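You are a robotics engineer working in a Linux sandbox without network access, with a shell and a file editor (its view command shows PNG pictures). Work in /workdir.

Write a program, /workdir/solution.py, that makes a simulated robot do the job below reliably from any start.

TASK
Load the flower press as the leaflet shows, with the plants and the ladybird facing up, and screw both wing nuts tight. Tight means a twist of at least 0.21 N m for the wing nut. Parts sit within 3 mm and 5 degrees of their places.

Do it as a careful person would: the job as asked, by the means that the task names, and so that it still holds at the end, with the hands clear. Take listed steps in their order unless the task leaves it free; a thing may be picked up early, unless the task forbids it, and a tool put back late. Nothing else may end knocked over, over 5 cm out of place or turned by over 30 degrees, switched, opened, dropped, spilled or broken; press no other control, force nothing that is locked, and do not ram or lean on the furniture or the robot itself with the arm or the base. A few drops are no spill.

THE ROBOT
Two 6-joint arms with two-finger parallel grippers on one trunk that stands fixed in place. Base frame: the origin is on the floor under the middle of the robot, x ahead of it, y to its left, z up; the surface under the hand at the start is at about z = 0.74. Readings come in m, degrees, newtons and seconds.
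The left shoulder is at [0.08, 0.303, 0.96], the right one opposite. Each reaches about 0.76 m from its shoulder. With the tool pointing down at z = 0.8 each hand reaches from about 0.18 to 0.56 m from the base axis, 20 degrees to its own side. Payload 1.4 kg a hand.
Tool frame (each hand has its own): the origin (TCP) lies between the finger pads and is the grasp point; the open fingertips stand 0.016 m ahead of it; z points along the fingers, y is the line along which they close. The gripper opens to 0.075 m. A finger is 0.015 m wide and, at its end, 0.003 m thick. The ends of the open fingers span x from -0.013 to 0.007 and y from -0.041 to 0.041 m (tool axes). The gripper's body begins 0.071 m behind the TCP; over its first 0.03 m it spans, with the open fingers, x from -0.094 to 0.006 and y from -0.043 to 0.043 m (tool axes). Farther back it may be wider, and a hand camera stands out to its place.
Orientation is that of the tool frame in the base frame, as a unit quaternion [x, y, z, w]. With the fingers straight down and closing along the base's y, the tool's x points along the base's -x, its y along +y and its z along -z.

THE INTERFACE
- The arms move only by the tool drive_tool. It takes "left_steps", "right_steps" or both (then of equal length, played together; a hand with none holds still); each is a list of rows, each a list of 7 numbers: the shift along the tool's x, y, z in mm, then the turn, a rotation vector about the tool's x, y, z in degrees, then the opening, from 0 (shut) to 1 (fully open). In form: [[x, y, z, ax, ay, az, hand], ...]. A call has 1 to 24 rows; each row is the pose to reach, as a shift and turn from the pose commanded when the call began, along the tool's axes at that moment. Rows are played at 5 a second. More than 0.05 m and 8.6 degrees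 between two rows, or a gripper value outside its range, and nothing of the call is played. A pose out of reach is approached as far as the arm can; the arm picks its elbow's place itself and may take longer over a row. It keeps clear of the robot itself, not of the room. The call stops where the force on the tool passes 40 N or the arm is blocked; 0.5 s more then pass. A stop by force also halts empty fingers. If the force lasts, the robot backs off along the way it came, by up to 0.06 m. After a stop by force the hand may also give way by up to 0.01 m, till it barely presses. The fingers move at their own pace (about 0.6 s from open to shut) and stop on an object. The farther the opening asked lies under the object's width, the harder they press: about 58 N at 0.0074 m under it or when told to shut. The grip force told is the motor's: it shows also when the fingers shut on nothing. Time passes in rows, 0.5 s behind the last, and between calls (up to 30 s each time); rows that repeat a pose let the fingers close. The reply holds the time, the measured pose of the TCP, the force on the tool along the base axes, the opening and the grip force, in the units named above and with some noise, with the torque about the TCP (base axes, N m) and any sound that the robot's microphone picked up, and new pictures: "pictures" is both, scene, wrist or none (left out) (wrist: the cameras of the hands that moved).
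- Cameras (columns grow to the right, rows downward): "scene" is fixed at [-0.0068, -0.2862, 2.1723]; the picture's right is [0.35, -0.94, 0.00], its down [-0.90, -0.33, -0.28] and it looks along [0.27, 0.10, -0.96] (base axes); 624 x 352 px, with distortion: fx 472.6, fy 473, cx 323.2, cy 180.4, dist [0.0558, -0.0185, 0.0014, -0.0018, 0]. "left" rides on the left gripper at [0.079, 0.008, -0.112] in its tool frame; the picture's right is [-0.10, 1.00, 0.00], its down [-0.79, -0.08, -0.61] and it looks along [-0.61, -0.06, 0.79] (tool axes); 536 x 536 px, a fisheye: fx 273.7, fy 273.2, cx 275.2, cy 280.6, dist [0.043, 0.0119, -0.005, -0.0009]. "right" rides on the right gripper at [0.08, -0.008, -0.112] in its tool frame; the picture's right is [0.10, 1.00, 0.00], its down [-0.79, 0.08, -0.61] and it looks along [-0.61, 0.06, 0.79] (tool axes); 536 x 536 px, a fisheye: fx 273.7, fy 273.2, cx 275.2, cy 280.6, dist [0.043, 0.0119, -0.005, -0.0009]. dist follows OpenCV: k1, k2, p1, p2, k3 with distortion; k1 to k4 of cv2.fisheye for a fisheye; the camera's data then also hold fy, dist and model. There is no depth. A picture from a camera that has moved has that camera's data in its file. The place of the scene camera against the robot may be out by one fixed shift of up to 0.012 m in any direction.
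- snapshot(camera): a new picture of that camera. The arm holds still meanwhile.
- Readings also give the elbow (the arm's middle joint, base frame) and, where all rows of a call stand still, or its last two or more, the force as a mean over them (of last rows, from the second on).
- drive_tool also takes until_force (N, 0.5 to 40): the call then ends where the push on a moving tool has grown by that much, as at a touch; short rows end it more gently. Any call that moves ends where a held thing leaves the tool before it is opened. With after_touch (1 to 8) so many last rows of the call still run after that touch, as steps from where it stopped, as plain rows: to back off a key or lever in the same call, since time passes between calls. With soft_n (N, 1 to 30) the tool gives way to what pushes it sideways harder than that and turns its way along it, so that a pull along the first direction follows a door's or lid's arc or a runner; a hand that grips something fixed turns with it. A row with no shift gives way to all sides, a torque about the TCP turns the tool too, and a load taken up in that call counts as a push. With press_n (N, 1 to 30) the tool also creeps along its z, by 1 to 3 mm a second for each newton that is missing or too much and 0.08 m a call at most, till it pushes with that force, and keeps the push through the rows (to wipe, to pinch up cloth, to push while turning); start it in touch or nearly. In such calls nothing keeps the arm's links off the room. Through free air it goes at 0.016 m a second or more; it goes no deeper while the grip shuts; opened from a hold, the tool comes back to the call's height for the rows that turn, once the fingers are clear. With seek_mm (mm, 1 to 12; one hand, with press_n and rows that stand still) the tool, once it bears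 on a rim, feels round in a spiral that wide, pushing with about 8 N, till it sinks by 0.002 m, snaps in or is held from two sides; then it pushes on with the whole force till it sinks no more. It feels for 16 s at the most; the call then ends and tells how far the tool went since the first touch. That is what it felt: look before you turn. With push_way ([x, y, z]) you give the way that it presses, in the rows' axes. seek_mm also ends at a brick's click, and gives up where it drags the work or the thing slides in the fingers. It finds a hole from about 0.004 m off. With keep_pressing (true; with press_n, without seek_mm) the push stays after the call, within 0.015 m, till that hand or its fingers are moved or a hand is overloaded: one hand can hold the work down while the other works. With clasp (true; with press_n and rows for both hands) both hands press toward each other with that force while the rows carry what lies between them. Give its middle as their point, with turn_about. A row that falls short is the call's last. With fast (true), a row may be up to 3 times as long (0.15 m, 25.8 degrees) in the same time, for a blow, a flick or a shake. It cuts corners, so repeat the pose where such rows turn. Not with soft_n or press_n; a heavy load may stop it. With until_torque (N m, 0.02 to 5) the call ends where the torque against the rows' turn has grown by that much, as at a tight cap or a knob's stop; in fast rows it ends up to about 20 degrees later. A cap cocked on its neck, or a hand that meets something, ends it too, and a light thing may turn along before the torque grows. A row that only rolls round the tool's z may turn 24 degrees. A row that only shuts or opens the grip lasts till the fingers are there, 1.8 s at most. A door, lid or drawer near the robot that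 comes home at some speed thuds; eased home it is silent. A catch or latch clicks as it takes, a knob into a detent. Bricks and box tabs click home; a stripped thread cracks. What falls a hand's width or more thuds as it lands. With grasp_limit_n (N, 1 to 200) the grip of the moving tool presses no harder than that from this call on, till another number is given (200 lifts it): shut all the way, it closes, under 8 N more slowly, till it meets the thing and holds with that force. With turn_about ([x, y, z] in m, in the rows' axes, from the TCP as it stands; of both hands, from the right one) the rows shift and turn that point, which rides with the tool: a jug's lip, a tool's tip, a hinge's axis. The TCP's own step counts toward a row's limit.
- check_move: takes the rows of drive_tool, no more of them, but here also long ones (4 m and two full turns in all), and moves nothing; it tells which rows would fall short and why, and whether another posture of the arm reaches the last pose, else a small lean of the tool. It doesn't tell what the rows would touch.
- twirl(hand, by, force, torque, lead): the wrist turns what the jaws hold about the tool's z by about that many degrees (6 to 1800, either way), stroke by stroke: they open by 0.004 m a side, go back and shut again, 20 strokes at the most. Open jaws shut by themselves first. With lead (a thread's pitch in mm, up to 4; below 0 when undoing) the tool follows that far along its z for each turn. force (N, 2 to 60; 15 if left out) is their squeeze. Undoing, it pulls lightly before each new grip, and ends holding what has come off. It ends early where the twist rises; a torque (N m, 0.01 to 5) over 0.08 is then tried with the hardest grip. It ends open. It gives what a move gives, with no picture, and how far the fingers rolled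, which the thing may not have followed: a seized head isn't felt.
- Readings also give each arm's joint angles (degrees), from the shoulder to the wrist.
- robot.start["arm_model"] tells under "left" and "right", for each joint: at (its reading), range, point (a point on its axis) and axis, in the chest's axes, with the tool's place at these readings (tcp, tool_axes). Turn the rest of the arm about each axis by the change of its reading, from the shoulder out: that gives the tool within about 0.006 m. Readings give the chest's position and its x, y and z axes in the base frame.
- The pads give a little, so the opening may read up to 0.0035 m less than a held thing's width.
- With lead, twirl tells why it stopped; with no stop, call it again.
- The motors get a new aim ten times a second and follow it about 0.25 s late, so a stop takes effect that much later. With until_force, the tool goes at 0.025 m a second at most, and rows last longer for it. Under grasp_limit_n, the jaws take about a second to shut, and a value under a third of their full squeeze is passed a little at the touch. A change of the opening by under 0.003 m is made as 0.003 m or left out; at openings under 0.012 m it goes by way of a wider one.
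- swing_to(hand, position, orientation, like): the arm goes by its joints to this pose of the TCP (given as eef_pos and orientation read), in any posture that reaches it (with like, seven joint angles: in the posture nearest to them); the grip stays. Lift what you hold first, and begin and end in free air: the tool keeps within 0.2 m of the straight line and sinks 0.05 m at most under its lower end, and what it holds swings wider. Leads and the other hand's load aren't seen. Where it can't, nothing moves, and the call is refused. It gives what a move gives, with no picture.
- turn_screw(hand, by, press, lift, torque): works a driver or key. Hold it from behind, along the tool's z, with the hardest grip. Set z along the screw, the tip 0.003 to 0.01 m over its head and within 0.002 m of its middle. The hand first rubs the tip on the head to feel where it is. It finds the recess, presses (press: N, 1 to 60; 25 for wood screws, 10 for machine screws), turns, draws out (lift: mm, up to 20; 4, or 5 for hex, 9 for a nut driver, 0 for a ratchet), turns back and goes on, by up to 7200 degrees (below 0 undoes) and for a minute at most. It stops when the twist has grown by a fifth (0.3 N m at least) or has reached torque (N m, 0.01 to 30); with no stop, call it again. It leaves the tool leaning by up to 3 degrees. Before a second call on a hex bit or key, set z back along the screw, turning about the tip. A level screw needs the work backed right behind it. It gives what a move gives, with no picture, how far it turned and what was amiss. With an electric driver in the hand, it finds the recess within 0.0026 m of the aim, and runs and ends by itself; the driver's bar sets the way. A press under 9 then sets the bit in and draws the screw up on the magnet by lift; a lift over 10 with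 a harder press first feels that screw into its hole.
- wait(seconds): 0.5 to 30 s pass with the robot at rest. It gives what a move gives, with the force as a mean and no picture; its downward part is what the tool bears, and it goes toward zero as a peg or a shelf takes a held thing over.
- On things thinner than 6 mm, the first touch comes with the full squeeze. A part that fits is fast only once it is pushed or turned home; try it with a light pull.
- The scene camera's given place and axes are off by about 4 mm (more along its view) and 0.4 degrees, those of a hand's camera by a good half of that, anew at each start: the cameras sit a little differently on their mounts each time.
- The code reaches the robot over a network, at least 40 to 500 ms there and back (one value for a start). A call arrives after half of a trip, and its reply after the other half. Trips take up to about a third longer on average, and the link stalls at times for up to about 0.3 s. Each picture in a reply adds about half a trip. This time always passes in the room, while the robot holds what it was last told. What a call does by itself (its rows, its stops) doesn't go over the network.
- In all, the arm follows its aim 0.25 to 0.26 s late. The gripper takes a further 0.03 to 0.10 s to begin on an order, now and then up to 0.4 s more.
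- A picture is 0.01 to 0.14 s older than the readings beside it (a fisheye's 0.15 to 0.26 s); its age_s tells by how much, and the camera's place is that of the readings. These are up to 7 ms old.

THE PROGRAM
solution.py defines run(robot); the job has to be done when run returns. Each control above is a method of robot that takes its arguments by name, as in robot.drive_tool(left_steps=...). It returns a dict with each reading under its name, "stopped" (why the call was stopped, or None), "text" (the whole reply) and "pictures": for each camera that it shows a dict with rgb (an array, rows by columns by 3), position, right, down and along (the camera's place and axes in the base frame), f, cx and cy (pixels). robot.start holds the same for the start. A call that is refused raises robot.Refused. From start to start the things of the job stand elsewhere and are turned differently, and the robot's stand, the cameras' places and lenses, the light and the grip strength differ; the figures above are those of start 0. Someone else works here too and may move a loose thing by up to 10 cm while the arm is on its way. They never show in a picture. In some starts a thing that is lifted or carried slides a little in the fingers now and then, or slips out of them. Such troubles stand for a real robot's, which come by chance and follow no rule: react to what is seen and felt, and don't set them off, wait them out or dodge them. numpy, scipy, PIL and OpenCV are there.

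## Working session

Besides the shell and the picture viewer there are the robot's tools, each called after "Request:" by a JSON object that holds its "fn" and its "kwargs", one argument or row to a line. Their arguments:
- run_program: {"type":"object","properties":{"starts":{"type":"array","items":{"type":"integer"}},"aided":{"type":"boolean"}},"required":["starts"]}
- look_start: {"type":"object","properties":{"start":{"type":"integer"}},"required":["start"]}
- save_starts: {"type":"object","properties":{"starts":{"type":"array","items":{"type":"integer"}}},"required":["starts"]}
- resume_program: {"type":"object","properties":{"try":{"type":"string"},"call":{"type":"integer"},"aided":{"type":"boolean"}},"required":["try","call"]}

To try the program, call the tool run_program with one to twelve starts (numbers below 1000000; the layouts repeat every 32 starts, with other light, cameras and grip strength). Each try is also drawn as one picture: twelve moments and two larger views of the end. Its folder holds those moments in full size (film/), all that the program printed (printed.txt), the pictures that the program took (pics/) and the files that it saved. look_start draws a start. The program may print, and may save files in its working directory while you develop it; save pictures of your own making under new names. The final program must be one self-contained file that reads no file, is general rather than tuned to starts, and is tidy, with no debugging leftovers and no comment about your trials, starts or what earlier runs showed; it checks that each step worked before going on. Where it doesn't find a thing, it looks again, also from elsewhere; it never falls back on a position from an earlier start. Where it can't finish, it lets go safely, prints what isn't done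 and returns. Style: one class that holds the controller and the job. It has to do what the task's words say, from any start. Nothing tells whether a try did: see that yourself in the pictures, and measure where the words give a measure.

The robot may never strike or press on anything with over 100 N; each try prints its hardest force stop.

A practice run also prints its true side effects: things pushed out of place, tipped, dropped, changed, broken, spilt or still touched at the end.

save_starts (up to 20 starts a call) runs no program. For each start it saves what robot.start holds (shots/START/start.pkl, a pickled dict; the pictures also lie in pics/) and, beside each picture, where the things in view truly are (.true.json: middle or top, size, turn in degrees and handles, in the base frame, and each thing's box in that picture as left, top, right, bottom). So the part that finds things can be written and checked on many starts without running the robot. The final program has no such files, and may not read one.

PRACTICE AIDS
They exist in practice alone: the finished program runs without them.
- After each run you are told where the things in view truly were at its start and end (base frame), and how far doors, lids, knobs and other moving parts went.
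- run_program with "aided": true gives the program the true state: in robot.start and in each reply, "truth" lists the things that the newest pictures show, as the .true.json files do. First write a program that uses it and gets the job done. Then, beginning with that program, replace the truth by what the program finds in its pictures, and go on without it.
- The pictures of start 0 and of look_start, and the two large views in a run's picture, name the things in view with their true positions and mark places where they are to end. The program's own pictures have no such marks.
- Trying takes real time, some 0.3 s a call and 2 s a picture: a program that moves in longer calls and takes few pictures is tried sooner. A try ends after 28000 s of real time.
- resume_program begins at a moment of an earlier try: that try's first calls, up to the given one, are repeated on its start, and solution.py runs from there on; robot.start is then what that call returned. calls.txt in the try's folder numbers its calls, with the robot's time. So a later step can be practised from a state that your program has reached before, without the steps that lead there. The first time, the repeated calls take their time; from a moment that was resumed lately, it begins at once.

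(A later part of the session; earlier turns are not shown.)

```bash
cd /workdir && cat src/f_nuts.py
```

```text
    # ------------------------------------------------------------ finding nuts

    def grounded(self, T):
        """A nut's measured pose, set down on the table or the press if it is nearly there."""
        lowest = transform(T, NUT_POINTS)[:, 2].min()
        gap = min(lowest - TABLE, lowest - TABLE - self.stack_height(), key=abs)
        sight = T[:3, 3] - self.view.camera[:3, 3]
        sight /= np.linalg.norm(sight)
        way = 2 * sight * sight[2] + [0, 0, 1]
        return shift(*-gap * way / way[2]) @ T if abs(gap) < 0.008 or lowest < TABLE else T

    def spot_nuts(self):
        """Updates the list of loose nuts from the newest picture."""
        view = self.view
        eye = view.camera[:3, 3]
        for nut in self.nuts:
            T = inverse(view.camera) @ nut.pose
            points = transform(T, NUT_POINTS)
            shown = (not is_hidden(view, project(view, points)).any() and 0 < points[:, 2].min() < 0.3
                     and in_plain_sight(view, nut.pose[:3, 3]))
            nut.seen = False if shown else None
            if shown and points[:, 2].min() < 0.17:
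                nut.fit = fit_nut(view, T, pose_doubt(4, 0.0015), (8, 5, 3))
                if nut.fit.match > 0.6 and nut.fit.score > 0.87:
                    nut.pose, nut.seen, nut.sure, nut.misses = self.grounded(view.camera @ nut.fit.pose), True, True, 0
        top, spots = TABLE + self.stack_height(), []
        if self.base is not None:
            to_press = inverse(self.slab_pose(self.base))
            spots = [spot for spot in brass_spots(view, top)
                     if (abs(transform(to_press, spot)[:2]) < [LENGTH / 2 + 0.003, WIDTH / 2 + 0.003]).all()]
        fits = [lying_nut(view, spot) for spot in spots + brass_spots(view, TABLE)
                if not any(np.linalg.norm(self.on_bolt(side, 0)[:3, 3] - spot) < 0.02 for side in self.fitted)
                and not any(nut.seen for nut in self.nuts_near(spot))]
        for fit in sorted(fits, key=lambda fit: -fit.match - fit.score):
            T = self.grounded(view.camera @ fit.pose)
            known = self.nuts_near(transform(T, NUT_MIDDLE))
            pixels = [project(view, transform(other.pose, NUT_MIDDLE))
                      for other in [fit] + [nut.fit for nut in self.nuts if nut.seen]]
            if (fit.match < 0.45 or fit.score < 0.6 or fit.seen.mean() < 0.9
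                    or any(np.linalg.norm(pixel - pixels[0]) < 8 for pixel in pixels[1:])):
                continue
            nut = known[0] if known else SimpleNamespace(kind="nut", eye=eye, sure=False, awkward=False)
            self.nuts += [] if known else [nut]
            nut.pose, nut.fit, nut.seen, nut.misses = T, fit, True, 0
            nut.sure = nut.sure or np.linalg.norm(eye - nut.eye) > 0.05 or np.linalg.norm(eye - T[:3, 3]) < 0.22
        for nut in self.nuts:
            nut.misses += nut.seen is False
        self.nuts = sorted((nut for nut in self.nuts if nut.sure or not nut.misses), key=lambda nut: nut.misses)[:4]

    def nuts_near(self, point):
        return [nut for nut in self.nuts if np.linalg.norm(transform(nut.pose, NUT_MIDDLE) - point) < 0.018]

    def measure_held_nut(self):
        """Measures how the nut in the hand lies before the camera, and hides what it covers.

        It may have swung about its wing tips or slid up or down. Its distance is kept as it was gripped.
        """
        nut, view = self.held, self.view
        up = view.camera[2, :3]
        guesses = [shift(*slide * up) @ nut.gripped @ shift(z=WING_GRIP) @ pose(rot("x", swing)) @ shift(z=-WING_GRIP)
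                   for slide in (0, -0.004, 0.004) for swing in range(-120, 121, 15)]
        guesses.sort(key=lambda guess: -nut_match(view, guess)[0])
        options = []
        for guess in [nut.gripped] + guesses[:3]:
            doubt = pose_doubt([4, 2, 4], [0.0015, 0.00025, 0.00025])
            doubt[3:, 3:] += np.outer(*[0.0004 * up @ guess[:3, :3]] * 2)
            fit = fit_nut(view, guess, doubt, (6, 4, 3))
            change = np.linalg.norm(untwist(inverse(nut.gripped) @ guess) / np.repeat([1, 0.01], 3))
            options.append((fit.match + 0.5 * fit.score - 0.08 * np.sqrt(change), fit))
        nut.fit = max(options, key=lambda option: option[0])[1]
        nut.seen = nut.fit.match > 0.4 and nut.fit.score > 0.55
        if nut.seen:
            nut.in_camera = nut.fit.pose
        for part in NUT_PARTS:
            hide(view, transform(nut.in_camera, part), 2)

    def measure_fitted_nut(self, nut):
        """Measures a nut on its bolt, whichever way its wings stand, and hides what it covers."""
        view = self.view
        nut.seen = None
        T = inverse(view.camera) @ self.on_bolt(nut.side, nut.height)
        if T[2, 3] < 0.4 * np.linalg.norm(T[:3, 3]) or T[2, 3] > 0.45:
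            return
        guesses = [T @ pose(rot("z", angle)) for angle in range(0, 180, 12)]
        guesses.sort(key=lambda guess: -nut_match(view, guess, slide=True)[0])
        nut.fit = max((fit_nut(view, guess, pose_doubt([2, 2, 8], 0.002), (8, 5, 3)) for guess in guesses[:2]),
                      key=lambda fit: fit.match + 0.5 * fit.score)
        if nut.fit.seen.mean() > 0.4:
            nut.seen = bool(nut.fit.match > 0.5 and nut.fit.score > 0.6 and tilt(view.camera @ nut.fit.pose) < 12)
        for part in NUT_PARTS:
            hide(view, transform(nut.fit.pose if nut.seen else guesses[0], part), 2 if nut.seen else 4)

    # ------------------------------------------------------------ handling nuts

    @staticmethod
    def nut_grip(T, flip, lean):
        """The tool pose that pinches the wing tips of a nut at T, leaning about the line between them.

        For a lying nut the fingertips' lower corner stands on the table, with the wing amid what lies over it.
        """
        R = rot("z", heading(T) + 90 + flip) @ rot("y", lean) @ DOWN
        point = transform(T, [0, 0, WING_GRIP])
        if tilt(T) < 20:
            return pose(R, point - R @ [-0.0055, 0, FINGERTIP - 0.008])
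        floor = transform(T, NUT_POINTS)[:, 2].min()
        height = max(point[2] - floor - abs(T[2, 0]) * WING_SPAN / 2, 0.0015)
        low, high = sorted(TIP_CORNERS @ R.T, key=lambda corner: corner[2])
        end, slope = (high - low) * [1, 1, 0], np.tan(np.radians(max(abs(lean), 1)))
        width = np.linalg.norm(end)
        return pose(R, [*point[:2], floor] - end * (min(height / slope, width) - height * slope) / 2 / width - low)

    def free_spots(self, nut, boxes):
        """A few well-spread places for a nut, clear also of where another one was seen last."""
        taken = [other.pose[:3, 3] for other in self.nuts if other is not nut]
        chosen = []
        for spot in self.table_spots(boxes):
            if self.on_table(spot, 0.03) and all(np.linalg.norm(spot - other) > 0.045 for other in chosen + taken):
                chosen.append(spot)
        return chosen[:8]

    def easiest_place(self, tool, middle, boxes, spots, start):
        """The reachable pose nearest to joint angles start that carries a tool pose, and a point under it, to a spot."""
        options = []
        for spot in spots:
            for turn in range(0, 360, 20):
                place = pose(rot("z", turn), spot) @ shift(*-middle) @ tool
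                if self.margin(place) > 10 and self.can_reach(place, NUT_OPENING, boxes):
                    options.append((abs(self.joints_for(place) - start).sum(), place))
            if options:
                return min(options, key=lambda option: option[0])[1]
        return None

    def standing_place(self, in_tool, most, boxes, spots, start):
        """Where to let go of a nut held like this so that it leans by no more than most and settles upright."""
        swing = swing_of(in_tool)
        leans = [lean for lean in range(-48, 49, 3) if abs(lean - swing) <= most]
        for lean in sorted(leans, key=lambda lean: max(abs(lean - swing), 12) + 0.1 * abs(lean)):
            tool = pose(rot("y", lean) @ DOWN)
            foot = np.array([*(tool @ in_tool)[:2, 3], transform(tool @ in_tool, NUT_POINTS)[:, 2].min()])
            if self.clearance(shift(z=TABLE + 0.002 - foot[2]) @ tool, NUT_OPENING, []) > 0:
                place = self.easiest_place(tool, foot, boxes, spots, start)
                if place is not None:
                    return place
        return None

    def plan_righting(self, T, boxes, spots, skip=0):
        """A grip on a lying nut at T and a pose to let go at, from which it settles with its wings up."""
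        leans = np.roll((30, 35, 25, 40, -30, -35, -25, -40, 20, -20), -3 * skip)
        for most, lean, flip in itertools.product((24, 32, 38), leans, (0, 180)):
            grasp = self.nut_grip(T, flip, lean)
            if abs(swing_of(inverse(grasp) @ T)) < most + 48 and self.can_reach(grasp, NUT_OPENING, boxes):
                place = self.standing_place(inverse(grasp) @ T, most, boxes, spots, self.joints_for(grasp))
                if place is not None:
                    return SimpleNamespace(grip=partial(self.nut_grip, flip=flip, lean=lean), place=place, neat=True)
        return None

    def plan_transfer(self, T, boxes, spots):
        """A grip on a nut at T and a pose that sets it down, upright or flat on its side, where it is easy to handle."""
        wings = rot("z", heading(T))
        tipped = np.sign(T[2, 1]) * max(0, tilt(T) - 90)
        laid = wings @ rot("x", -tipped) @ wings.T @ T[:3, :3]
        for lean, flip in itertools.product((10, -10, 0, 20, -20, 30, -30, -40), (0, 180)):
            grasp = self.nut_grip(T, flip, lean)
            if not self.can_reach(grasp, NUT_OPENING, boxes):
                continue
            for spot, turn in itertools.product(spots[:4], range(0, 360, 30)):
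                R = rot("z", turn) @ laid
                goal = pose(R, spot - [*(R @ NUT_MIDDLE)[:2], (NUT_POINTS @ R[2]).min()])
                place = goal @ inverse(T) @ grasp
                if (self.margin(place) > 8 and self.can_reach(place, NUT_OPENING, boxes)
                        and (tilt(T) < 20 or self.plan_righting(goal, boxes, spots[:3]))):
                    return SimpleNamespace(grip=partial(self.nut_grip, flip=flip, lean=lean), place=place, neat=True)
        return None

    def plan_rescue(self, T, boxes, spots, skip=0):
        """Any grip at all on a nut that lies close to something, and a free place to take it to."""
        def grip(T, R, ahead, height):
            corners = TIP_CORNERS @ R.T
            middle = transform(T, NUT_MIDDLE) - corners.mean(0) + ahead * R[:, 0]
            return pose(R, (*middle[:2], transform(T, NUT_POINTS)[:, 2].min() + height - corners[:, 2].min()))

        turns = sorted(range(0, 360, 10), key=lambda turn: abs(wrap(turn + 90 * skip, 180)))
        for height, ahead, lean, turn in itertools.product((0.002, 0.005), (0, -0.005, 0.005), (0, 20, 40), turns):
            outward = rot("z", bearing(T[:3, 3]))
            R = outward @ rot("y", -lean) @ outward.T @ rot("z", heading(T) + turn) @ DOWN
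            grasp = grip(T, R, ahead, height)
            if abs(R[2, 1]) < 0.1 and self.can_reach(grasp, NUT_OPENING, boxes):
                under = np.array([*transform(T, NUT_MIDDLE)[:2], transform(T, NUT_POINTS)[:, 2].min()])
                place = self.easiest_place(grasp, under, boxes, spots, self.joints_for(grasp))
                if place is not None:
                    return SimpleNamespace(grip=partial(grip, R=R, ahead=ahead, height=height), place=place, neat=False)
        return None

    def pick_nut(self, nut, grip, neat=True):
        """Pinches a nut, if neat by its wing tips, and lifts it; tells whether it is in the hand."""
        planned = nut.pose
        self.travel(self.raised(grip(planned), 0.025), grip=NUT_OPENING / FULL_OPENING)
        self.look(search=True)
        if nut.seen and nut.pose[:2, 0] @ planned[:2, 0] < 0:
            nut.pose = nut.pose @ pose(rot("z", 180))
        if nut.seen is False or np.linalg.norm(untwist(inverse(planned) @ nut.pose) / np.repeat([0.3, 0.012], 3)) > 1:
            return False
        grasp, upright = grip(nut.pose), tilt(nut.pose) < 20
        if self.margin(grasp) < 1:
            return False
        self.lower_onto(grasp, 0.0012, 0.0025 * (neat and not upright))
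        held = inverse(self.tool()) @ nut.pose @ pose(rot("z", 180 * (nut.pose[:3, 0] @ grasp[:3, 1] > 0)))
        nut.in_camera = nut.gripped = inverse(self.mount()) @ shift(y=-transform(held, NUT_MIDDLE)[1]) @ held
        self.nuts = [other for other in self.nuts if other is not nut]
        self.set_grip(0, STROKE_SQUEEZE if upright else NUT_SQUEEZE, 7)
        if self.holds_nut() or not neat:
            self.move(self.raised(self.tool(), 0.02), step=0.006)
        if self.holds_nut() or not neat:
            self.held = nut
            return True
        self.let_go(NUT_OPENING)
        self.watch(*nut.pose[:2, 3], 0.2)
        return False

    def holds_nut(self):
        return abs(self.reply["right_width"] - WING_SPAN) < 0.005

    def put_nut_down(self, place):
        """Sets the held nut down so that it just touches the table, lets go, and looks at it."""
        if self.travel(self.raised(place, 0.02)):
            self.look()
            lowest = transform(place @ self.mount() @ self.held.in_camera, NUT_POINTS)[:, 2].min()
            self.lower_onto(shift(z=np.clip(TABLE - lowest, -0.003, 0.01)) @ place, 0.005, 0.001)
        self.let_go(NUT_OPENING)
        self.look(search=True)

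    def take_nut(self):
        """Gets a nut into the hand with its wings up, first standing it up on the table if it lies."""
        near = self.tool()[:2, 3]
        for attempt in range(30):
            nuts = self.search(lambda: [nut for nut in self.nuts if nut.sure and not nut.misses],
                               near, *(nut.pose[:2, 3] for nut in self.nuts))
            if not nuts:
                raise RuntimeError("a wing nut can't be found")
            nut = min(nuts, key=lambda nut: (tilt(nut.pose) > 20) + 2 * nut.awkward + np.linalg.norm(nut.pose[:2, 3] - near))
            boxes, upright, near = self.obstacles(nut), tilt(nut.pose) < 20, nut.pose[:2, 3]
            grips = [partial(self.nut_grip, flip=flip, lean=SCREW_LEAN) for flip in (0, 180)]
            grips = [grip for grip in grips if upright and self.can_reach(grip(nut.pose), NUT_OPENING, boxes)]
            if grips:
                if self.pick_nut(nut, max(grips, key=lambda grip: self.margin(grip(nut.pose)))):
                    return nut
                continue
            spots = self.free_spots(nut, boxes)
            plan = (not upright and attempt % 4 < 3 and self.plan_righting(nut.pose, boxes, spots, attempt // 2)
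                    or attempt % 8 < 7 and self.plan_transfer(nut.pose, boxes, spots)
                    or self.plan_rescue(nut.pose, boxes, spots, attempt)
                    or nut.awkward and self.plan_rescue(nut.pose, self.obstacles(nut, racks=False), spots, attempt))
            if not plan:
                nut.awkward = True
                self.outline_parts()
                self.watch(*near, 0.18, 50 * (attempt % 3 - 1))
            elif self.pick_nut(nut, plan.grip, plan.neat):
                self.put_nut_down(plan.place)
                near = self.tool()[:2, 3]
        raise RuntimeError("a wing nut couldn't be stood up")
```

```bash
cd /workdir && cat src/g_screw.py
```

```text
    # ------------------------------------------------------------ bringing the press within reach

    def on_bolt(self, side, height, press=None):
        """The pose of a nut with its foot so high over a bolt's top and its wings where a stroke begins."""
        point = transform(self.slab_pose(self.base) if press is None else press, [side * HOLE_X, 0, BOLT_TOP + height])
        return pose(rot("z", bearing(point) + 5), point)

    def screw_grip(self, T, turn=0):
        """The grip on a nut at T, turned by so much, that keeps the fingertips well off the board under it."""
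        return shift(z=0.0035) @ self.nut_grip(T @ pose(rot("z", turn)), 0, SCREW_LEAN)

    def stroke_margin(self, side, press=None):
        """The least joint margin of a half turn round a bolt."""
        return min(self.margin(self.screw_grip(self.on_bolt(side, 0, press), -angle)) for angle in range(0, 181, 45))

    def press_grip(self, goal):
        """A pose in the press's frame that pinches its long sides both where it stands and at a goal, or None."""
        here, boxes, others = self.slab_pose(self.base), self.obstacles(), self.obstacles(self.base)
        for _, grip in self.sheet_grips(-0.004, (0,)):
            if (all(self.margin(shift(z=z) @ T @ grip) > 3 for T in (here, goal) for z in (0, 0.022))
                    and self.clearance(here @ grip, SHEET_OPENING, boxes) > 0
                    and self.clearance(goal @ grip, SHEET_OPENING, others) > 0):
                return grip
        return None

    def move_press(self, goal, grip):
        """Pinches the press by its long sides and sets it down at a goal."""
        planned = self.slab_pose(self.base)
        self.travel(self.raised(planned @ grip, 0.055), grip=SHEET_OPENING / FULL_OPENING)
        self.look()
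        here = self.slab_pose(self.base)
        if self.base.seen and np.linalg.norm(here[:3, 3] - planned[:3, 3]) < 0.01:
            self.reach(self.raised(here @ grip, 0.04), 0.002, 0.004, 2, step=0.008)
            self.reach(here @ grip, 0.002, 0.002, 2, 3, step=0.005)
            if abs(self.set_grip(0, SHEET_SQUEEZE, 7) - WIDTH) < 0.004:
                lift = shift(z=0.022)
                self.move(lift @ here @ grip, lift @ goal @ grip, step=0.006, learn=False)
                self.lower_onto(shift(z=-0.001) @ goal @ grip, 0.004)
                self.place_slab(self.base, goal, 0.004, 3.0)
            self.let_go(SHEET_OPENING, 0.055)
        self.find_press()

    def bring_within_reach(self, side):
        """Moves the press, no more than need be, if the hand can't turn a nut on this bolt where it stands."""
        for _ in range(4):
            if self.stroke_margin(side) > 9:
                return
            here, steps = self.slab_pose(self.base), np.arange(-0.2, 0.201, 0.01)
            moves = sorted(itertools.product(steps, steps, range(-90, 91, 15)),
                           key=lambda move: np.hypot(move[0], move[1]) + 0.001 * abs(move[2]))
            for x, y, turn in moves:
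                goal = shift(x, y) @ here @ pose(rot("z", turn))
                radii = reach_of(transform(goal, [(-HOLE_X, 0, 0), (HOLE_X, 0, 0)]).T)
                if (0.24 < radii.min() and radii.max() < 0.495 and self.has_room(self.base, goal, 0.008)
                        and self.stroke_margin(side, goal) > 14):
                    grip = self.press_grip(goal)
                    if grip is not None:
                        self.move_press(goal, grip)
                        break
            else:
                break
        if self.stroke_margin(side) < 3:
            raise RuntimeError("a bolt is out of the hand's reach")

    def put_press_back(self, home):
        for _ in range(3):
            error = untwist(inverse(home) @ self.slab_pose(self.base))
            if np.linalg.norm(error[3:]) < 0.035 and abs(np.degrees(error[2])) < 20:
                return
            goals = [home @ twist(share * error) for share in (0.15, 0.3, 0.45, 0.0)]
            goals = [goal for goal in goals if self.has_room(self.base, goal, 0.003) and self.press_grip(goal) is not None]
            if not goals:
                return
            self.move_press(goals[0], self.press_grip(goals[0]))

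    # ------------------------------------------------------------ screwing

    def bear_down(self, T, start, end, **options):
        """Changes the force with which the hand presses down at T."""
        return self.follow([self.joints_for(T)] * 3, rest=1, press=np.linspace(start, end, 4)[1:], **options)

    def turn_range(self, nut, tool, most):
        """How far the hand at a tool pose can turn a nut clockwise."""
        in_nut = inverse(nut.pose) @ tool
        angle = 0
        while angle < most and self.margin(nut.pose @ pose(rot("z", -angle - 5)) @ in_nut) > 3:
            angle += 5
        return min(angle, most)

    def read_twist(self, nut):
        """The torque against a clockwise turn about a nut's axis."""
        lever = self.tool()[:3, 3] - nut.pose[:3, 3]
        return self.reply["right_ft_torque"][2] + np.cross(lever, self.reply["right_contact_force"])[2]

    def turn_nut(self, nut, by, force, **options):
        """Turns the gripped nut clockwise about its axis while pressing it down; tells whether it ran freely."""
        start = self.tool()
        in_nut = inverse(nut.pose) @ start
        by = self.turn_range(nut, start, by)
        angles = np.linspace(0, by, int(np.ceil(by / 7.9)) + 1)[1:]
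        free = self.bear_down(start, LIGHT_PRESS, force) and by > 0 and self.follow(
            [self.joints_for(nut.pose @ pose(rot("z", -angle)) @ in_nut) for angle in angles],
            rest=0, press=force, **options)
        if free:
            nut.idle_twists.append(self.read_twist(nut))
        nut.pose = nut.pose @ pose(rot("z", wrap(heading(self.tool()) - heading(start) + 90) - 90))
        self.bear_down(nut.pose @ in_nut, force * free, 0)
        return free

    def press_in_camera(self, nut):
        """The press as a new picture alone shows it, whether it stands or hangs from the held nut; or None."""
        self.play([self.command] * 2, picture=True)
        self.take_view()
        standing, bolt = self.expect(self.base)[0], shift(nut.side * HOLE_X, 0, BOLT_TOP - 0.002)
        hanging = shift(*nut.in_camera[:3, 3] - (standing @ bolt)[:3, 3]) @ standing
        for turn in (0, *range(-12, -181, -12)):
            fits = [self.fit_stack(T @ bolt @ pose(rot("z", turn)) @ inverse(bolt), pose_doubt(3, 0.004), (8, 5, 3))
                    for T in (standing, hanging)]
            fits = [fit for fit in fits if fit is not None and fit.valid]
            if fits:
                return max(fits, key=lambda fit: fit.score).pose
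        return None

    def gap_to_bolt(self, nut):
        """How far a new picture shows the held nut from its seat on the bolt, across the line of sight; 0 if unsure."""
        press = self.press_in_camera(nut)
        if press is None or not self.holds_nut():
            return 0.0
        seat = transform(press, [nut.side * HOLE_X, 0, BOLT_TOP - 0.0025])
        return np.linalg.norm(np.cross(seat, nut.in_camera[:3, 3])) / np.linalg.norm(seat)

    def gauge_nut(self, nut):
        """Rests the held nut on the board, where a picture tells just how far it is from the camera."""
        inward = -0.036 * nut.side * self.slab_pose(self.base)[:3, 0]
        rest = shift(*inward) @ self.on_bolt(nut.side, self.stack_height() - BOLT_TOP) @ inverse(self.mount() @ nut.in_camera)
        above = shift(z=0.017) @ rest
        if min(self.margin(rest), self.margin(above)) < 1:
            return
        self.move(above, rest, step=0.004, rest=0)
        self.bear_down(rest, 0, LIGHT_PRESS)
        press = self.press_in_camera(nut)
        if press is not None and nut.seen:
            gap = transform(inverse(press) @ nut.in_camera, NUT_POINTS)[:, 2].min() - self.stack_height() + GAUGE_SINK
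            sight = nut.in_camera[:3, 3]
            nut.in_camera = nut.gripped = shift(*-np.clip(gap, -0.005, 0.005) * sight / (sight @ press[:3, 2])) @ nut.in_camera
        self.move(above, step=0.004, rest=0)

    def has_caught(self, nut):
        """Pulls lightly: a nut that has caught its thread takes the press along, and is set down again."""
        start, height = self.tool(), 0.007
        for rise, least, most in ((0.008, 0.0001, 0.0025), (0.015, 0.0, 0.006)):
            while self.tool()[2, 3] < start[2, 3] + rise and height < rise + 0.008:
                height = max(height + 0.003, rise + 0.002)
                self.move(self.raised(start, height), step=0.003, learn=False)
            if least <= self.gap_to_bolt(nut) < most:
                self.move(start, step=0.003, learn=False)
                return True
        return False

    def holds_upright(self, nut):
        return self.holds_nut() and abs(swing_of(self.mount() @ nut.in_camera) - SCREW_LEAN) < 15

    def seat_nut(self, nut, nudge):
        """Lines the held nut up over its bolt and sets it lightly on the tip; tells whether it got there."""
        def target(height):
            return shift(*nudge) @ self.on_bolt(nut.side, height) @ inverse(self.mount() @ nut.in_camera)

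        def misfit(tool):
            held = self.mount() @ nut.in_camera
            error = untwist(inverse(target(0.003) @ held) @ tool @ held)
            return np.r_[np.degrees(error[:3]) / [2.5, 2.5, 6], error[3:] / [0.0006, 0.0006, 0.002]]

        if not self.holds_upright(nut) or min(self.margin(target(z)) for z in (0, 0.008)) < 1:
            return False
        self.move(target(0.008), target(0.003), step=0.004)
        self.look()
        if not (nut.seen and self.base.seen):
            return False
        self.settle(misfit, 6)
        self.move(target(-0.001), step=0.001, rest=0, learn=False)
        self.bear_down(target(-0.001), 0, LIGHT_PRESS)
        return True

    def start_nut(self, nut, side):
        """Sets the held nut on a bolt and turns it until its thread has caught; tells whether it has."""
        nut.side, nut.idle_twists = side, []
        for attempt in range(10):
            over = self.on_bolt(side, 0) @ inverse(self.mount() @ nut.in_camera)
            if not self.holds_upright(nut) or self.margin(over) < 1 or (attempt > 1 and not nut.seen):
                return False
            self.travel(self.raised(over, 0.02))
            self.look(search=True)
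            if not self.base.seen:
                self.find_press()
                continue
            if self.holds_upright(nut) and attempt % 3 < 2:
                self.gauge_nut(nut)
            if self.seat_nut(nut, spiral(attempt)):
                held = self.camera() @ nut.in_camera
                nut.pose = pose(rot("z", heading(held)), held[:3, 3])
                self.turn_nut(nut, 180, LIGHT_PRESS + 1)
                caught = self.has_caught(nut)
                self.place_slab(self.base, self.slab_pose(self.base), 0.004, 3.0)
                if caught:
                    return True
        return False

    def turn_back(self, nut):
        """Opens the hand, turns it back round the nut on its bolt, and looks."""
        self.set_grip(STROKE_OPENING, rows=1)
        back = 180 * np.floor((wrap(heading(self.on_bolt(nut.side, 0)) - heading(nut.pose) - 90) + 110) / 180)
        turns = np.linspace(0, back, int(back / 12) + 1)[1:] if back > 0 else [0]
        waypoints = [self.joints_for(shift(*-self.stroke_miss * turn / 180) @ self.screw_grip(nut.pose, turn)) for turn in turns]
        if min(map(joint_margin, waypoints)) < 0:
            nut.seen = None
            return
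        self.place_slab(self.base, self.slab_pose(self.base), 0.002, 2.0 + 4 * (self.adrift or not self.base.seen))
        self.follow(waypoints, rest=5, learn=False, fast=True, picture=True)
        self.study(False)
        if nut.seen and back > 0:
            self.stroke_miss += 0.5 * np.clip(self.tool()[:3, 3] - self.stroke_grip(nut)[:3, 3], -0.004, 0.004)

    def stroke_grip(self, nut):
        """Of the two ways to grip a nut on its bolt, the one that leaves the most room to turn it."""
        ahead = wrap(heading(nut.pose) - heading(self.on_bolt(nut.side, 0)) + 70, 180) - 70
        nut.pose = pose(rot("z", heading(self.on_bolt(nut.side, 0)) + ahead), nut.pose[:3, 3])
        return self.screw_grip(nut.pose)

    def return_to_nut(self, nut):
        """Backs off, finds the press, and comes down round the nut again; tells whether it is still on its bolt."""
        self.let_go(STROKE_OPENING)
        self.find_press()
        self.bring_within_reach(nut.side)
        for turn in (0, -60, -120):
            above = self.raised(self.screw_grip(self.on_bolt(nut.side, 0), turn), 0.027)
            self.travel(above, grip=STROKE_OPENING / FULL_OPENING)
            self.look()
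            if nut.seen:
                self.travel(self.raised(self.stroke_grip(nut), 0.03))
                self.move(self.stroke_grip(nut), step=0.005)
                self.look()
            if nut.seen:
                return True
        return False

    def tighten(self, nut):
        """Turns the gripped nut step by step while pressing it down hard; tells whether it met any resistance.

        The twist is read only roughly, so a nut counts as tight once it has borne it over several steps.
        """
        start = self.tool()
        in_nut, idle = inverse(nut.pose) @ start, max(np.median(nut.idle_twists or [0]), WRIST_FRICTION)
        force, twists = TIGHT_PRESS + 6, [0.0]
        self.bear_down(start, 0, force)
        for angle in np.arange(3, self.turn_range(nut, start, 50), 3):
            force = np.clip(force + 0.5 * (TIGHT_PRESS - self.reply["right_contact_force"][2]), TIGHT_PRESS, 46)
            if not self.follow([self.joints_for(nut.pose @ pose(rot("z", -angle)) @ in_nut)], rest=2, press=force):
                force = 0
                break
            nut.twist = self.read_twist(nut) - idle
            twists.append(nut.twist)
            nut.hard_steps = (nut.twist > 0.1) * nut.hard_steps + (nut.twist > TIGHT) + 2 * (nut.twist > TIGHT + 0.15)
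            if nut.hard_steps >= HARD_STEPS or (angle > 20 and max(twists[-3:]) < 0.1):
                break
        nut.pose = nut.pose @ pose(rot("z", heading(self.tool()) - heading(start)))
        self.bear_down(nut.pose @ in_nut, force, 0)
        return max(twists) > 0.1

    def run_down(self, nut):
        """Screws a nut that has caught down its bolt, half a turn at a time, and tight; tells whether it is."""
        self.held, self.fitted[nut.side] = None, nut
        nut.height, nut.twist, nut.hard_steps, seated = -0.002, 0.0, 0, False
        for _ in range(36):
            before = heading(self.slab_pose(self.base))
            self.turn_back(nut)
            dragged = self.base.seen and wrap(before - heading(self.slab_pose(self.base))) > 10
            if not (nut.seen and self.base.misses < 2 and self.stroke_margin(nut.side) > 1) and not self.return_to_nut(nut):
                del self.fitted[nut.side]
                return False
            nut.height = np.clip(nut.pose[2, 3] - TABLE - BOLT_TOP, -0.008, 0)
            grip = self.stroke_grip(nut)
            miss = untwist(inverse(grip) @ self.tool())
            if np.linalg.norm(miss[3:]) > 0.002 or abs(np.degrees(miss[2])) > 4:
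                self.reach(grip, tries=2, step=0.008)
            if abs(self.set_grip(0, STROKE_SQUEEZE, 4) - WING_SPAN) > 0.004:
                continue
            if seated or dragged:
                seated = self.tighten(nut)
            else:
                end = heading(self.on_bolt(nut.side, 0)) - 180
                seated = not self.turn_nut(nut, wrap(heading(nut.pose) - end - 110) + 110, RUN_PRESS, until_torque=0.12)
            if nut.hard_steps >= HARD_STEPS:
                self.let_go(STROKE_OPENING)
                self.place_slab(self.base, self.slab_pose(self.base), 0.005, 5.0)
                return True
        raise RuntimeError("a wing nut doesn't get tight")

    def fasten(self, side):
        for _ in range(6):
            self.find_press()
            self.bring_within_reach(side)
            nut = self.take_nut()
            if self.start_nut(nut, side):
                if self.run_down(nut):
                    return
            else:
                self.put_away()
        raise RuntimeError("a wing nut doesn't go onto its bolt")

    # ------------------------------------------------------------ the job

    def put_away(self):
        """Lays whatever the hand holds in a free place."""
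        if self.held is not None and self.reply["right_width"] > 0.005:
            boxes, in_tool = self.obstacles(), self.mount() @ self.held.in_camera
            if self.held.kind == "nut":
                place = self.standing_place(in_tool, 180, boxes, self.free_spots(self.held, boxes), self.joints)
            else:
                place = self.laying_place(in_tool, self.sheet_places(self.held), boxes)
            if place is not None:
                return self.put_nut_down(place) if self.held.kind == "nut" else self.lay_sheet(place)
        self.let_go(min(self.reply["right_width"] + 0.014, FULL_OPENING))

    def check_press(self):
        """Looks whether the loaded press stands with both nuts down on the ladybird board."""
        unseen = set(self.fitted)
        for turn in (0, 50, -50, 90):
            if unseen:
                self.find_press(turn)
                unseen -= {side for side, nut in self.fitted.items()
                           if nut.seen and nut.pose[2, 3] < TABLE + self.stack_height() + 0.004}
        if unseen:
            raise RuntimeError("a wing nut isn't seen down on the board")

    def do_job(self):
        self.park_left_hand()
        self.survey()
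        self.choose_way_round()
        for kind in LEAFLET:
            self.load_sheet(kind)
        self.read_facing()
        home = self.slab_pose(self.base)
        for side in sorted((-1, 1), key=lambda side: -self.stroke_margin(side)):
            self.fasten(side)
        self.find_press()
        self.put_press_back(home)
        self.check_press()

    def run(self):
        try:
            self.do_job()
            print("The press is loaded; its wing nuts bore %s N m."
                  % " and ".join("%.2f" % nut.twist for nut in self.fitted.values()))
        except (RuntimeError, self.robot.Refused) as trouble:
            tight = sum(nut.hard_steps >= HARD_STEPS for nut in self.fitted.values())
            print("Not done: %s. %d of 5 sheets are loaded and %d of 2 wing nuts are tight."
                  % (trouble, len(self.stack), tight))
            self.put_away()
        self.travel(pose(DOWN, (0.32, -0.35, TABLE + 0.2)))


def run(robot):
    FlowerPress(robot).run()
```

```bash
cd /workdir && cat dev/dbg.py dev/lg.sh dev/u1.py dev/cs.py dev/sub.py; ls runs/042_start159 runs/042_start159/d | head -30
```

```text
import sys,pickle,os;sys.path.insert(0,'/workdir/dev')
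from press import *
import press
np.set_printoptions(precision=2,suppress=True,linewidth=190,floatmode='fixed',sign=' ')
_f=None
def say(*a):
    global _f
    _f=_f or open('log.txt','w')
    print(*a,file=_f,flush=True)
def show(T): return '(%.1f %.1f %.1f | h%.2f rx%.2f ry%.2f)'%(*(T[:3,3]*1e3),heading(T),np.degrees(np.arcsin(T[2,1])),-np.degrees(np.arcsin(T[2,0])))
def shown(T): return '(%.1f %.1f %.1f | h%.1f tilt %.1f roll %.1f)'%(*(T[:3,3]*1e3),heading(T),tilt(T),np.degrees(np.arcsin(T[2,0])))
def draw(view,rgb,fits,scale=2):
    im=cv2.resize(np.asarray(rgb)[:,:,::-1],None,fx=scale,fy=scale,interpolation=cv2.INTER_CUBIC).copy()
    cs,_=cv2.findContours(cv2.resize(view.hidden,None,fx=scale,fy=scale,interpolation=0),cv2.RETR_LIST,1);cv2.drawContours(im,cs,-1,(255,0,255),1)
    for f in fits:
        for u,g,s in zip(project(view,transform(f.pose,f.edges[:,:3])),f.good,f.seen):
            if s: cv2.circle(im,tuple(np.round((u+.5)*scale-.5).astype(int)),1,(0,255,0) if g else (0,0,255),-1)
    return im
TRACE={'pick_nut','put_nut_down','load_sheet','carry_sheet','sits_on_press','pick_sheet','thread_sheet','start_nut','has_caught','seat_nut','tighten','run_down','return_to_nut','move_press','put_away','turn_nut','resume_command','fasten','read_facing','check_press','survey'}
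class Dbg(FlowerPress):
    n=0;calls=0;verbose=False
    def take_reply(s,r):
        super().take_reply(r);s.calls+=1
        snd=[l for l in r['text'].split('\n') if 'sound' in l or 'heard' in l]
        if s.verbose or r['stopped'] or snd: say('  call',s.calls,'t',r['time'],'tool',show(s.tool()@pose(DOWN)),'w',r['right_width'],'F',r['right_contact_force'],r['right_ft_torque'][2],(r['stopped'] or '')[:70],snd or '')
    def take_view(s):
        pre={k:v for k,v in s.__dict__.items() if k not in('robot','view')}
        os.makedirs('d',exist_ok=True);s.n+=1
        r=dict(s.reply);pic=dict(r['pictures']['right']);pic['rgb']=cv2.imencode('.webp',np.asarray(pic['rgb']),[cv2.IMWRITE_WEBP_QUALITY,101])[1].ravel();r['pictures']={'right':pic};pre['reply']=r
        pickle.dump(pre,open(f'd/{s.n}.pkl','wb'))
        for b in s.slabs+list(s.fitted.values()): b.fit=None
        super().take_view()
    def inhand(s,n):
        T=s.mount()@n.in_camera;q=transform(T,[0,0,WING_GRIP])*1e3;return 'hand %.1f %.1f s%.0f'%(q[0],q[2],swing_of(T))
    def gap_to_bolt(s,nut):
        d=super().gap_to_bolt(nut);say('   GAP',s.n,'%.1f'%(1e3*d),s.inhand(nut),*true_nuts(s.reply));return d
    def pick_sheet(s,sheet,grip):
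        say('   pick',sheet.kind,show(s.slab_pose(sheet)),'flat' if sheet.flat else 'ASLANT','along %.0f lean %.0f'%(1e3*grip[0,3],np.degrees(np.arcsin(grip[2,0]))));return super().pick_sheet(sheet,grip)
    def slide_sheet(s,sheet,push):
        say('   slide',sheet.kind,show(s.slab_pose(sheet)),'flat' if sheet.flat else 'ASLANT','by',1e3*(push.end-push.start)[:2,3],push.opening,push.press);return super().slide_sheet(sheet,push)
    drops=()
    def travel(s,T,*a,**k):
        key=(len(s.stack),len(s.fitted))
        if s.held is not None and key in s.drops and np.linalg.norm((T-s.tool())[:2,3])>.1:
            s.drops.remove(key);q=s.joints;u=s.rng.uniform(.1,1.25);U=s.tool(q+u*(s.joints_for(T)-q));U[2,3]=TABLE+.085
            if s.margin(U)>1:
                super().travel(U);s.set_grip(s.reply['right_width']+.006);s.set_grip(0);say('   DROP',key,'%.2f'%u,show(U));return False
        return super().travel(T,*a,**k)
    def gauge_nut(s,nut):
        a=s.inhand(nut);super().gauge_nut(nut);say('   GAUGE',s.n,a,'->',s.inhand(nut))
    def lower_onto(s,T,*a,**k):
        super().lower_onto(T,*a,**k);say('   low lean %.0f miss %.1f %.1f %.1f'%(np.degrees(np.arcsin(T[2,0])),*1e3*(s.tool()-T)[:3,3]),s.inhand(s.held) if s.held is not None and s.held.kind=='nut' else '')
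    def read_twist(s,nut):
        t=super().read_twist(nut);say('   twist %.2f Fz %.0f h %.1f'%(t,s.reply['right_contact_force'][2],heading(s.tool())));return t
    def study(s,search):
        super().study(search)
        L=s.slabs+[n for n in s.nuts if search and n.seen]+([s.held] if s.held is not None else [])+list(s.fitted.values())
        fits=[b.fit for b in L if getattr(b,'fit',None) is not None]
        fits+=[f.sheet for f in fits if hasattr(f,'sheet')]
        cv2.imwrite(f'd/{s.n}.jpg',draw(s.view,s.reply['pictures']['right']['rgb'],fits),[1,80])
        ex=''
        if s.base is not None:
            B=s.slab_pose(s.base);ex='B %.0f %.0f %.0f'%(*B[:2,3]*1e3,heading(B))
            for n in [s.held]+list(s.fitted.values()):
                if n is not None and n.kind=='nut' and n.seen and hasattr(n,'side'):
                    W=s.camera()@n.fit.pose;d=(W[:3,3]-s.on_bolt(n.side,0)[:3,3])*1e3
                    if np.linalg.norm(W[:3,3]-s.tool()[:3,3])<.06: ex+=' n-b %.1f %.1f %.1f tilt %.0f'%(*d,tilt(W))+(' miss %.1f %.1f %.1f'%tuple(1e3*(s.tool()[:3,3]-s.nut_grip(n.pose,0 if n.pose[:2,1]@s.tool()[:2,0]<0 else 180,SCREW_LEAN)[:3,3])) if n is not s.held else '')
        say('PIC',s.n,'c',s.calls,'t%.0f'%s.reply['time'],' '.join('%s:%s%s'%(b.kind[:4],str(b.seen)[0],'(%.2f,%.0f)'%(b.fit.score,getattr(b.fit,'surprise',100*getattr(b.fit,'match',-.01))) if getattr(b,'fit',None) is not None else '') for b in L if b.seen is not None or b is s.base),ex,*true_nuts(s.reply))
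    def __getattribute__(s,n):
        f=object.__getattribute__(s,n)
        if n in TRACE:
            def g(*a,**k):
                n in('turn_nut','seat_nut','put_nut_down','sits_on_press','has_caught','pick_sheet','thread_sheet') or say('>',n,s.calls,*[shown(x.pose) if n=='pick_nut' and x is a[0] else getattr(x,'kind',x if isinstance(x,(str,int,float)) else '') for x in a]);r=f(*a,**k)
                say('<',n,s.calls,r if not isinstance(r,SimpleNamespace) else {k:(show(v) if isinstance(v,np.ndarray) and v.shape==(4,4) else v) for k,v in r.__dict__.items()});return r
            return g
        return f
    def report(s):
        for b in s.nuts: say('    nut',shown(b.pose),b.sure,b.misses)
        for b in s.slabs: say('   ',b.kind,show(s.slab_pose(b)))
        say('   off',s.state[OFFSET],'sag',s.state[SAG],'play',s.state[PLAY],'\n   mount',s.state[MOUNT]*[57.3,57.3,57.3,1e3,1e3,1e3],'+-',np.sqrt(np.diag(s.covariance))[MOUNT]*[57.3,57.3,57.3,1e3,1e3,1e3],'shift',s.state[SHIFT]*1e3,'yield %.1f'%s.state[YIELD],'lag',s.lag[0],s.lag[1])
def flat(x,y,z,yaw,pitch=0,roll=0): return pose(rot('z',yaw)@rot('y',pitch)@rot('x',roll)@DOWN,(x,y,z))
def unpack(path):
    d=pickle.load(open(path,'rb'));pic=(d['reply'].get('pictures') or {}).get('right')
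    if pic is not None and pic['rgb'].ndim<3: pic['rgb']=cv2.imdecode(pic['rgb'],1)
    return d
def load(run,i,cls=FlowerPress,study=True,search=False):
    p=cls.__new__(cls);p.__dict__.update(unpack(f'/workdir/runs/{run}/d/{i}.pkl'))
    if study: FlowerPress.study(p,search)
    return p
def plan(p,T,z,size,pitch):
    xs,ys=(np.arange(-s/2,s/2,pitch) for s in size)
    P=transform(T,np.dstack([*np.meshgrid(xs,-ys),np.full((len(ys),len(xs)),z)]))
    return sample(np.ascontiguousarray(p.reply['pictures']['right']['rgb'][:,:,::-1]),project(p.view,transform(inverse(p.view.camera),P)),cv2.INTER_CUBIC)
def restore(robot,path):
    p=Dbg(robot) if 'right' in (robot.start.get('pictures') or {}) else Dbg.__new__(Dbg)
    p.__dict__.update(unpack(path));p.robot=robot
    return p
def dump(p,name='end.pkl'):
    pickle.dump({k:v for k,v in p.__dict__.items() if k not in('robot','view')},open(name,'wb'))
def left_to(robot,point,bearing,dist=.09,z=.805,up=1):
    zz=np.array([np.cos(np.radians(bearing)),np.sin(np.radians(bearing)),0.]);zz=zz*np.cos(.2)+[0,0,-np.sin(.2)]
    y=np.array([0,0,up*1.]);y-=zz*(y@zz);y/=np.linalg.norm(y);x=np.cross(y,zz)
    q=Rotation.from_matrix(np.array([x,y,zz]).T).as_quat();P=np.array([*point[:2],z])-dist*zz*[1,1,0]
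    r=robot.swing_to(hand='left',position=[*map(float,P+[0,0,.06])],orientation=[*map(float,q)])
    return robot.swing_to(hand='left',position=[*map(float,P)],orientation=[*map(float,q)])
_k=[0]
def side(robot,point,tag=''):
    pic=robot.snapshot(camera='left')['pictures']['left'];_k[0]+=1
    C=pose(np.array([pic['right'],pic['down'],pic['along']]).T,pic['position'])
    v=SimpleNamespace(focal=np.array([pic['f'],pic['fy']]),centre=np.array([pic['cx'],pic['cy']]),dist=np.array(pic['dist']))
    d=np.array(point)-C[:3,3];d[2]=0;d/=np.linalg.norm(d);r=np.cross(d,[0,0,1])
    a,b=np.meshgrid(np.arange(-180,180)*2e-4,np.arange(180,-180,-1)*2e-4)
    P=np.array(point)+a[...,None]*r+b[...,None]*[0,0,1]
    im=sample(np.ascontiguousarray(pic['rgb'][:,:,::-1]),project(v,transform(inverse(C),P)),cv2.INTER_CUBIC)
    cv2.putText(im,'%d %s'%(_k[0],tag),(4,16),0,.5,(0,255,255),1);cv2.imwrite('side%02d.png'%_k[0],im);cv2.imwrite('sidefull.png',pic['rgb'][:,:,::-1])
def true_nuts(reply,base=[None]):
    L=reply.get('truth') or []
    for t in L:
        if t['name']=='flower press base': base[0]=t
    out=[]
    if base[0] is None: return out
    b=base[0];B=pose(rot('z',b['yaw']),(*b['centre'][:2],TABLE))
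    for t in L:
        if t['name']=='wing nut':
            c=np.array(t['centre']);bolts=transform(B,[(-HOLE_X,0,BOLT_TOP),(HOLE_X,0,BOLT_TOP)]);k=np.linalg.norm(bolts-c,axis=1).argmin()
            if np.linalg.norm(bolts[k]-c)<.06 and t['foot_top_z'][0]>.7775: out.append('TRUE dxy %s foot %.0f top %.0f yaw %s tilt %s b%s'%((c-bolts[k])[:2]*1e3,1e3*(t['foot_top_z'][0]-.785),1e3*(t['foot_top_z'][1]-.785),t['yaw'],t.get('tilt'),b["yaw"]))
    return out
def loads(p):
    q=p.joints;c=backward(p.command);r=p.reply;T=forward(q)
    def fn(x):
        U=forward(x);return np.r_[U[:3,3],Rotation.from_matrix(U[:3,:3]@T[:3,:3].T).as_rotvec()]
    J=jacobian(fn,q,1e-4)[1]*57.2958
    F=r.get('right_mean force') or r['right_contact_force']
    return '     d %s tau %s F %s M %s'%(c-q if c is not None else None,-J.T@np.r_[F,r['right_ft_torque']],np.array(F),np.array(r['right_ft_torque']))
def resumed(robot,run,i,search=True):
    p=restore(robot,f'/workdir/runs/{run}/d/{i}.pkl');p.robot=robot;p.n-=1
    for k,v in dict(facing=0,fitted={},leaflet_foot=np.inf,adrift=False,stroke_miss=np.zeros(3)).items(): p.__dict__.setdefault(k,v)
    p.study(search);return p

def whole(robot,sheets=(),nuts=()):
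    import traceback,time,json
    p=Dbg(robot);t0=time.time();layout=-1
    P=np.array([t['centre'][:2] for t in robot.start.get('truth') or [] if t['name'] in('flower press base','daisy blotter','fern blotter','ladybird board')])
    if len(P): layout=int(np.argmin([np.linalg.norm(P[:,None]-np.array(L),axis=2).min(1).sum() for L in json.load(open('/workdir/dev/layouts.json'))]))
    say('cwd',os.getcwd(),'layout',layout);p.rng=np.random.default_rng(int(np.asarray(robot.start['pictures']['right']['rgb']).sum()))
    if layout in sheets:
        p.drops=[(k,0) for k in range(5)];Dbg.read_facing=lambda s:(_ for _ in ()).throw(RuntimeError('sheets only'))
    if layout in nuts: p.drops=[(5,0),(5,0),(5,1),(5,1)]
    try: p.run()
    except Exception:
        say(traceback.format_exc());print(traceback.format_exc()[-400:])
    p.report();dump(p);print(len(p.stack),p.calls,p.n,'%.0f s'%(time.time()-t0))
#!/bin/bash
# lg.sh RUN [from] [to]: condensed log
grep -v "^< turn_nut.*True\|resume_command\|^   twist\|^< fasten\|^< load_sheet\|^< height_over" /workdir/runs/$1/log.txt | awk '/^> run_down/{r=1} /^< run_down/{r=0} !(r&&/^PIC/&&!/:F/)' | sed 's/^PIC //' | cut -c1-${W:-150} | sed -n "${2:-1},${3:-400}p"
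import sys;sys.path.insert(0,'/workdir/dev')
from dbg import *
run=sys.argv[1]
for i in range(int(sys.argv[2]),int(sys.argv[3])+1):
    d=unpack(f'/workdir/runs/{run}/d/{i}.pkl');r=d['reply']
    print(i,[(t['name'],t['centre'],t.get('yaw'),t.get('foot_top_z')) for t in r['truth'] if t['name'] in('wing nut','flower press base') and t['centre'][2]>.744 and (t['name']!='wing nut' or t['centre'][2]>.77)])
print(r['text']);print(r.keys());print(r['truth'])
# cs.py "RUN:i,j,k RUN:..." cols x0,y0,x1,y1 scale   (raw pixel coords; uses jpg overlay else pkl)
import sys,os,pickle,cv2,numpy as np
sys.path.insert(0,'/workdir/dev')
cols=int(sys.argv[2]);x0,y0,x1,y1=map(int,sys.argv[3].split(','));sc=float(sys.argv[4]);raw='raw' in sys.argv
ims=[]
for part in sys.argv[1].split():
    run,L=part.split(':');run=run.replace('s','_start')
    idx=[]
    for t in L.split(','):
        idx+=list(range(int(t.split('-')[0]),int(t.split('-')[-1])+1))
    for i in idx:
        f=f'/workdir/runs/{run}/d/{i}'
        if os.path.exists(f+'.pkl') and (raw or not os.path.exists(f+'.jpg')):
            rgb=pickle.load(open(f+'.pkl','rb'))['reply']['pictures']['right']['rgb']
            rgb=cv2.imdecode(rgb,1) if rgb.ndim<3 else rgb
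            im=cv2.resize(np.ascontiguousarray(rgb[:,:,::-1]),None,fx=2,fy=2,interpolation=cv2.INTER_CUBIC)
        elif os.path.exists(f+'.jpg'): im=cv2.imread(f+'.jpg')
        else: continue
        im=cv2.resize(im[2*y0:2*y1,2*x0:2*x1],None,fx=sc/2,fy=sc/2,interpolation=cv2.INTER_AREA if sc<2 else cv2.INTER_CUBIC)
        cv2.putText(im,'%s:%d'%(run.split('start')[1],i),(3,14),0,.5,(0,255,255),1);ims.append(im)
while len(ims)%cols: ims.append(0*ims[0])
cv2.imwrite('/workdir/view/a.jpg',np.vstack([np.hstack(ims[k:k+cols]) for k in range(0,len(ims),cols)]),[1,88])
def sub(f,a,b):
    f='/workdir/src/'+[n for n in __import__('os').listdir('/workdir/src') if n.startswith(f+'_')][0]
    s=open(f).read();assert s.count(a)==1,(f,s.count(a),a);open(f,'w').write(s.replace(a,b))
def between(f,a,b,new):
    f='/workdir/src/'+[n for n in __import__('os').listdir('/workdir/src') if n.startswith(f+'_')][0]
    s=open(f).read();i=s.index(a);j=s.index(b,i) if b else len(s);open(f,'w').write(s[:i]+new+s[j:])
runs/042_start159:
calls.txt
d
end.pkl
film
film.png
log.txt
pics
printed.txt
solution.py

runs/042_start159/d:
1.jpg
1.pkl
10.jpg
10.pkl
11.jpg
11.pkl
12.jpg
12.pkl
13.jpg
13.pkl
14.jpg
14.pkl
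15.jpg
15.pkl
16.jpg
16.pkl
17.jpg
17.pkl
```

```bash
cd /workdir && wc -l runs/042_start159/log.txt; grep -v "^PIC" runs/042_start159/log.txt | cut -c1-220 | tail -70
```

```text
126 runs/042_start159/log.txt
cwd /workdir/runs/042_start159 layout 31
> survey 0
< survey 12 None
> load_sheet 12 daisy
> carry_sheet 12 card  
   pick card (524.6 -58.0 752.0 | h114.55 rx0.00 ry-0.00) flat along -7 lean -10
< pick_sheet 21 True
   low lean -10 miss -1.1 0.6 2.1 
< carry_sheet 30 None
   slide daisy (604.4 -20.2 752.0 | h114.97 rx0.00 ry-0.00) flat by [-97.91 -45.59] 0.045 0
   slide daisy (521.3 -57.2 752.0 | h114.91 rx0.00 ry-0.00) flat by [-25.40 -11.79] 0.045 0
   pick daisy (501.3 -66.3 752.0 | h114.75 rx0.00 ry-0.00) flat along 7 lean -10
< pick_sheet 62 True
< thread_sheet 100 True
< sits_on_press 103 True
< load_sheet 103 None
> load_sheet 103 card
   pick card (546.7 -520.3 752.0 | h95.33 rx0.00 ry-0.00) flat along 7 lean -10
< pick_sheet 109 True
< thread_sheet 124 True
< sits_on_press 127 True
< load_sheet 127 None
> load_sheet 127 fern
   slide fern (636.8 -511.7 752.0 | h95.41 rx0.00 ry-0.00) flat by [-92.59  -8.77] 0.045 0
   pick fern (568.4 -515.8 752.0 | h95.21 rx0.00 ry-0.00) flat along 9 lean -20
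< pick_sheet 144 True
< thread_sheet 318 False
> put_away 318
   low lean -26 miss 1.1 1.7 6.1 
< put_away 327 None
   pick fern (423.6 -477.1 740.0 | h-89.47 rx0.00 ry-0.00) flat along -7 lean -10
   low lean -10 miss 1.0 0.3 3.6 
< pick_sheet 338 True
< thread_sheet 403 True
< sits_on_press 406 True
< load_sheet 406 None
> load_sheet 406 card
   pick card (416.7 -298.7 740.0 | h-89.72 rx0.00 ry-0.00) flat along -7 lean -10
   low lean -10 miss 0.5 1.1 3.3 
< pick_sheet 416 True
< thread_sheet 428 True
< sits_on_press 431 True
< load_sheet 431 None
> load_sheet 431 ladybird
   slide ladybird (682.5 19.1 752.0 | h115.21 rx0.00 ry-0.00) flat by [-61.52 -28.97] 0.0 4
   slide ladybird (645.5 -0.7 752.0 | h103.54 rx0.00 ry-0.00) flat by [-66.11 -15.93] 0.0 0
   slide ladybird (600.1 -11.2 752.0 | h97.42 rx0.00 ry-0.00) flat by [-22.81  -2.97] 0.045 0
> put_away 465
< put_away 467 None
    nut (421.9 -145.9 747.1 | h178.9 tilt 92.9 roll 7.3) True 0
    nut (579.5 -375.8 746.7 | h-75.8 tilt 89.7 roll -1.5) True 0
    base (575.7 -285.8 740.0 | h-177.74 rx0.00 ry-0.00)
    ladybird (589.0 -10.9 752.0 | h96.79 rx0.00 ry-0.00)
   off [-0.26 -0.87  3.08  3.25 -0.17 -4.02] sag [ 0.00  0.20  0.23  0.36  0.38  0.00] play [-0.12 -0.04 -0.04  0.01 -0.05 -0.01] 
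   mount [ 0.24  0.02  0.19 -2.02 -0.15  3.52] +- [ 0.08  0.17  0.22  0.61  0.52  0.56] shift [ 32.45   5.20   3.74] yield 12.0 lag [-0.35 -1.53 -1.14 -1.08 -0.49 -0.52] [ 0.17  1.20  0.45  0.85  0.41  0.29]
```

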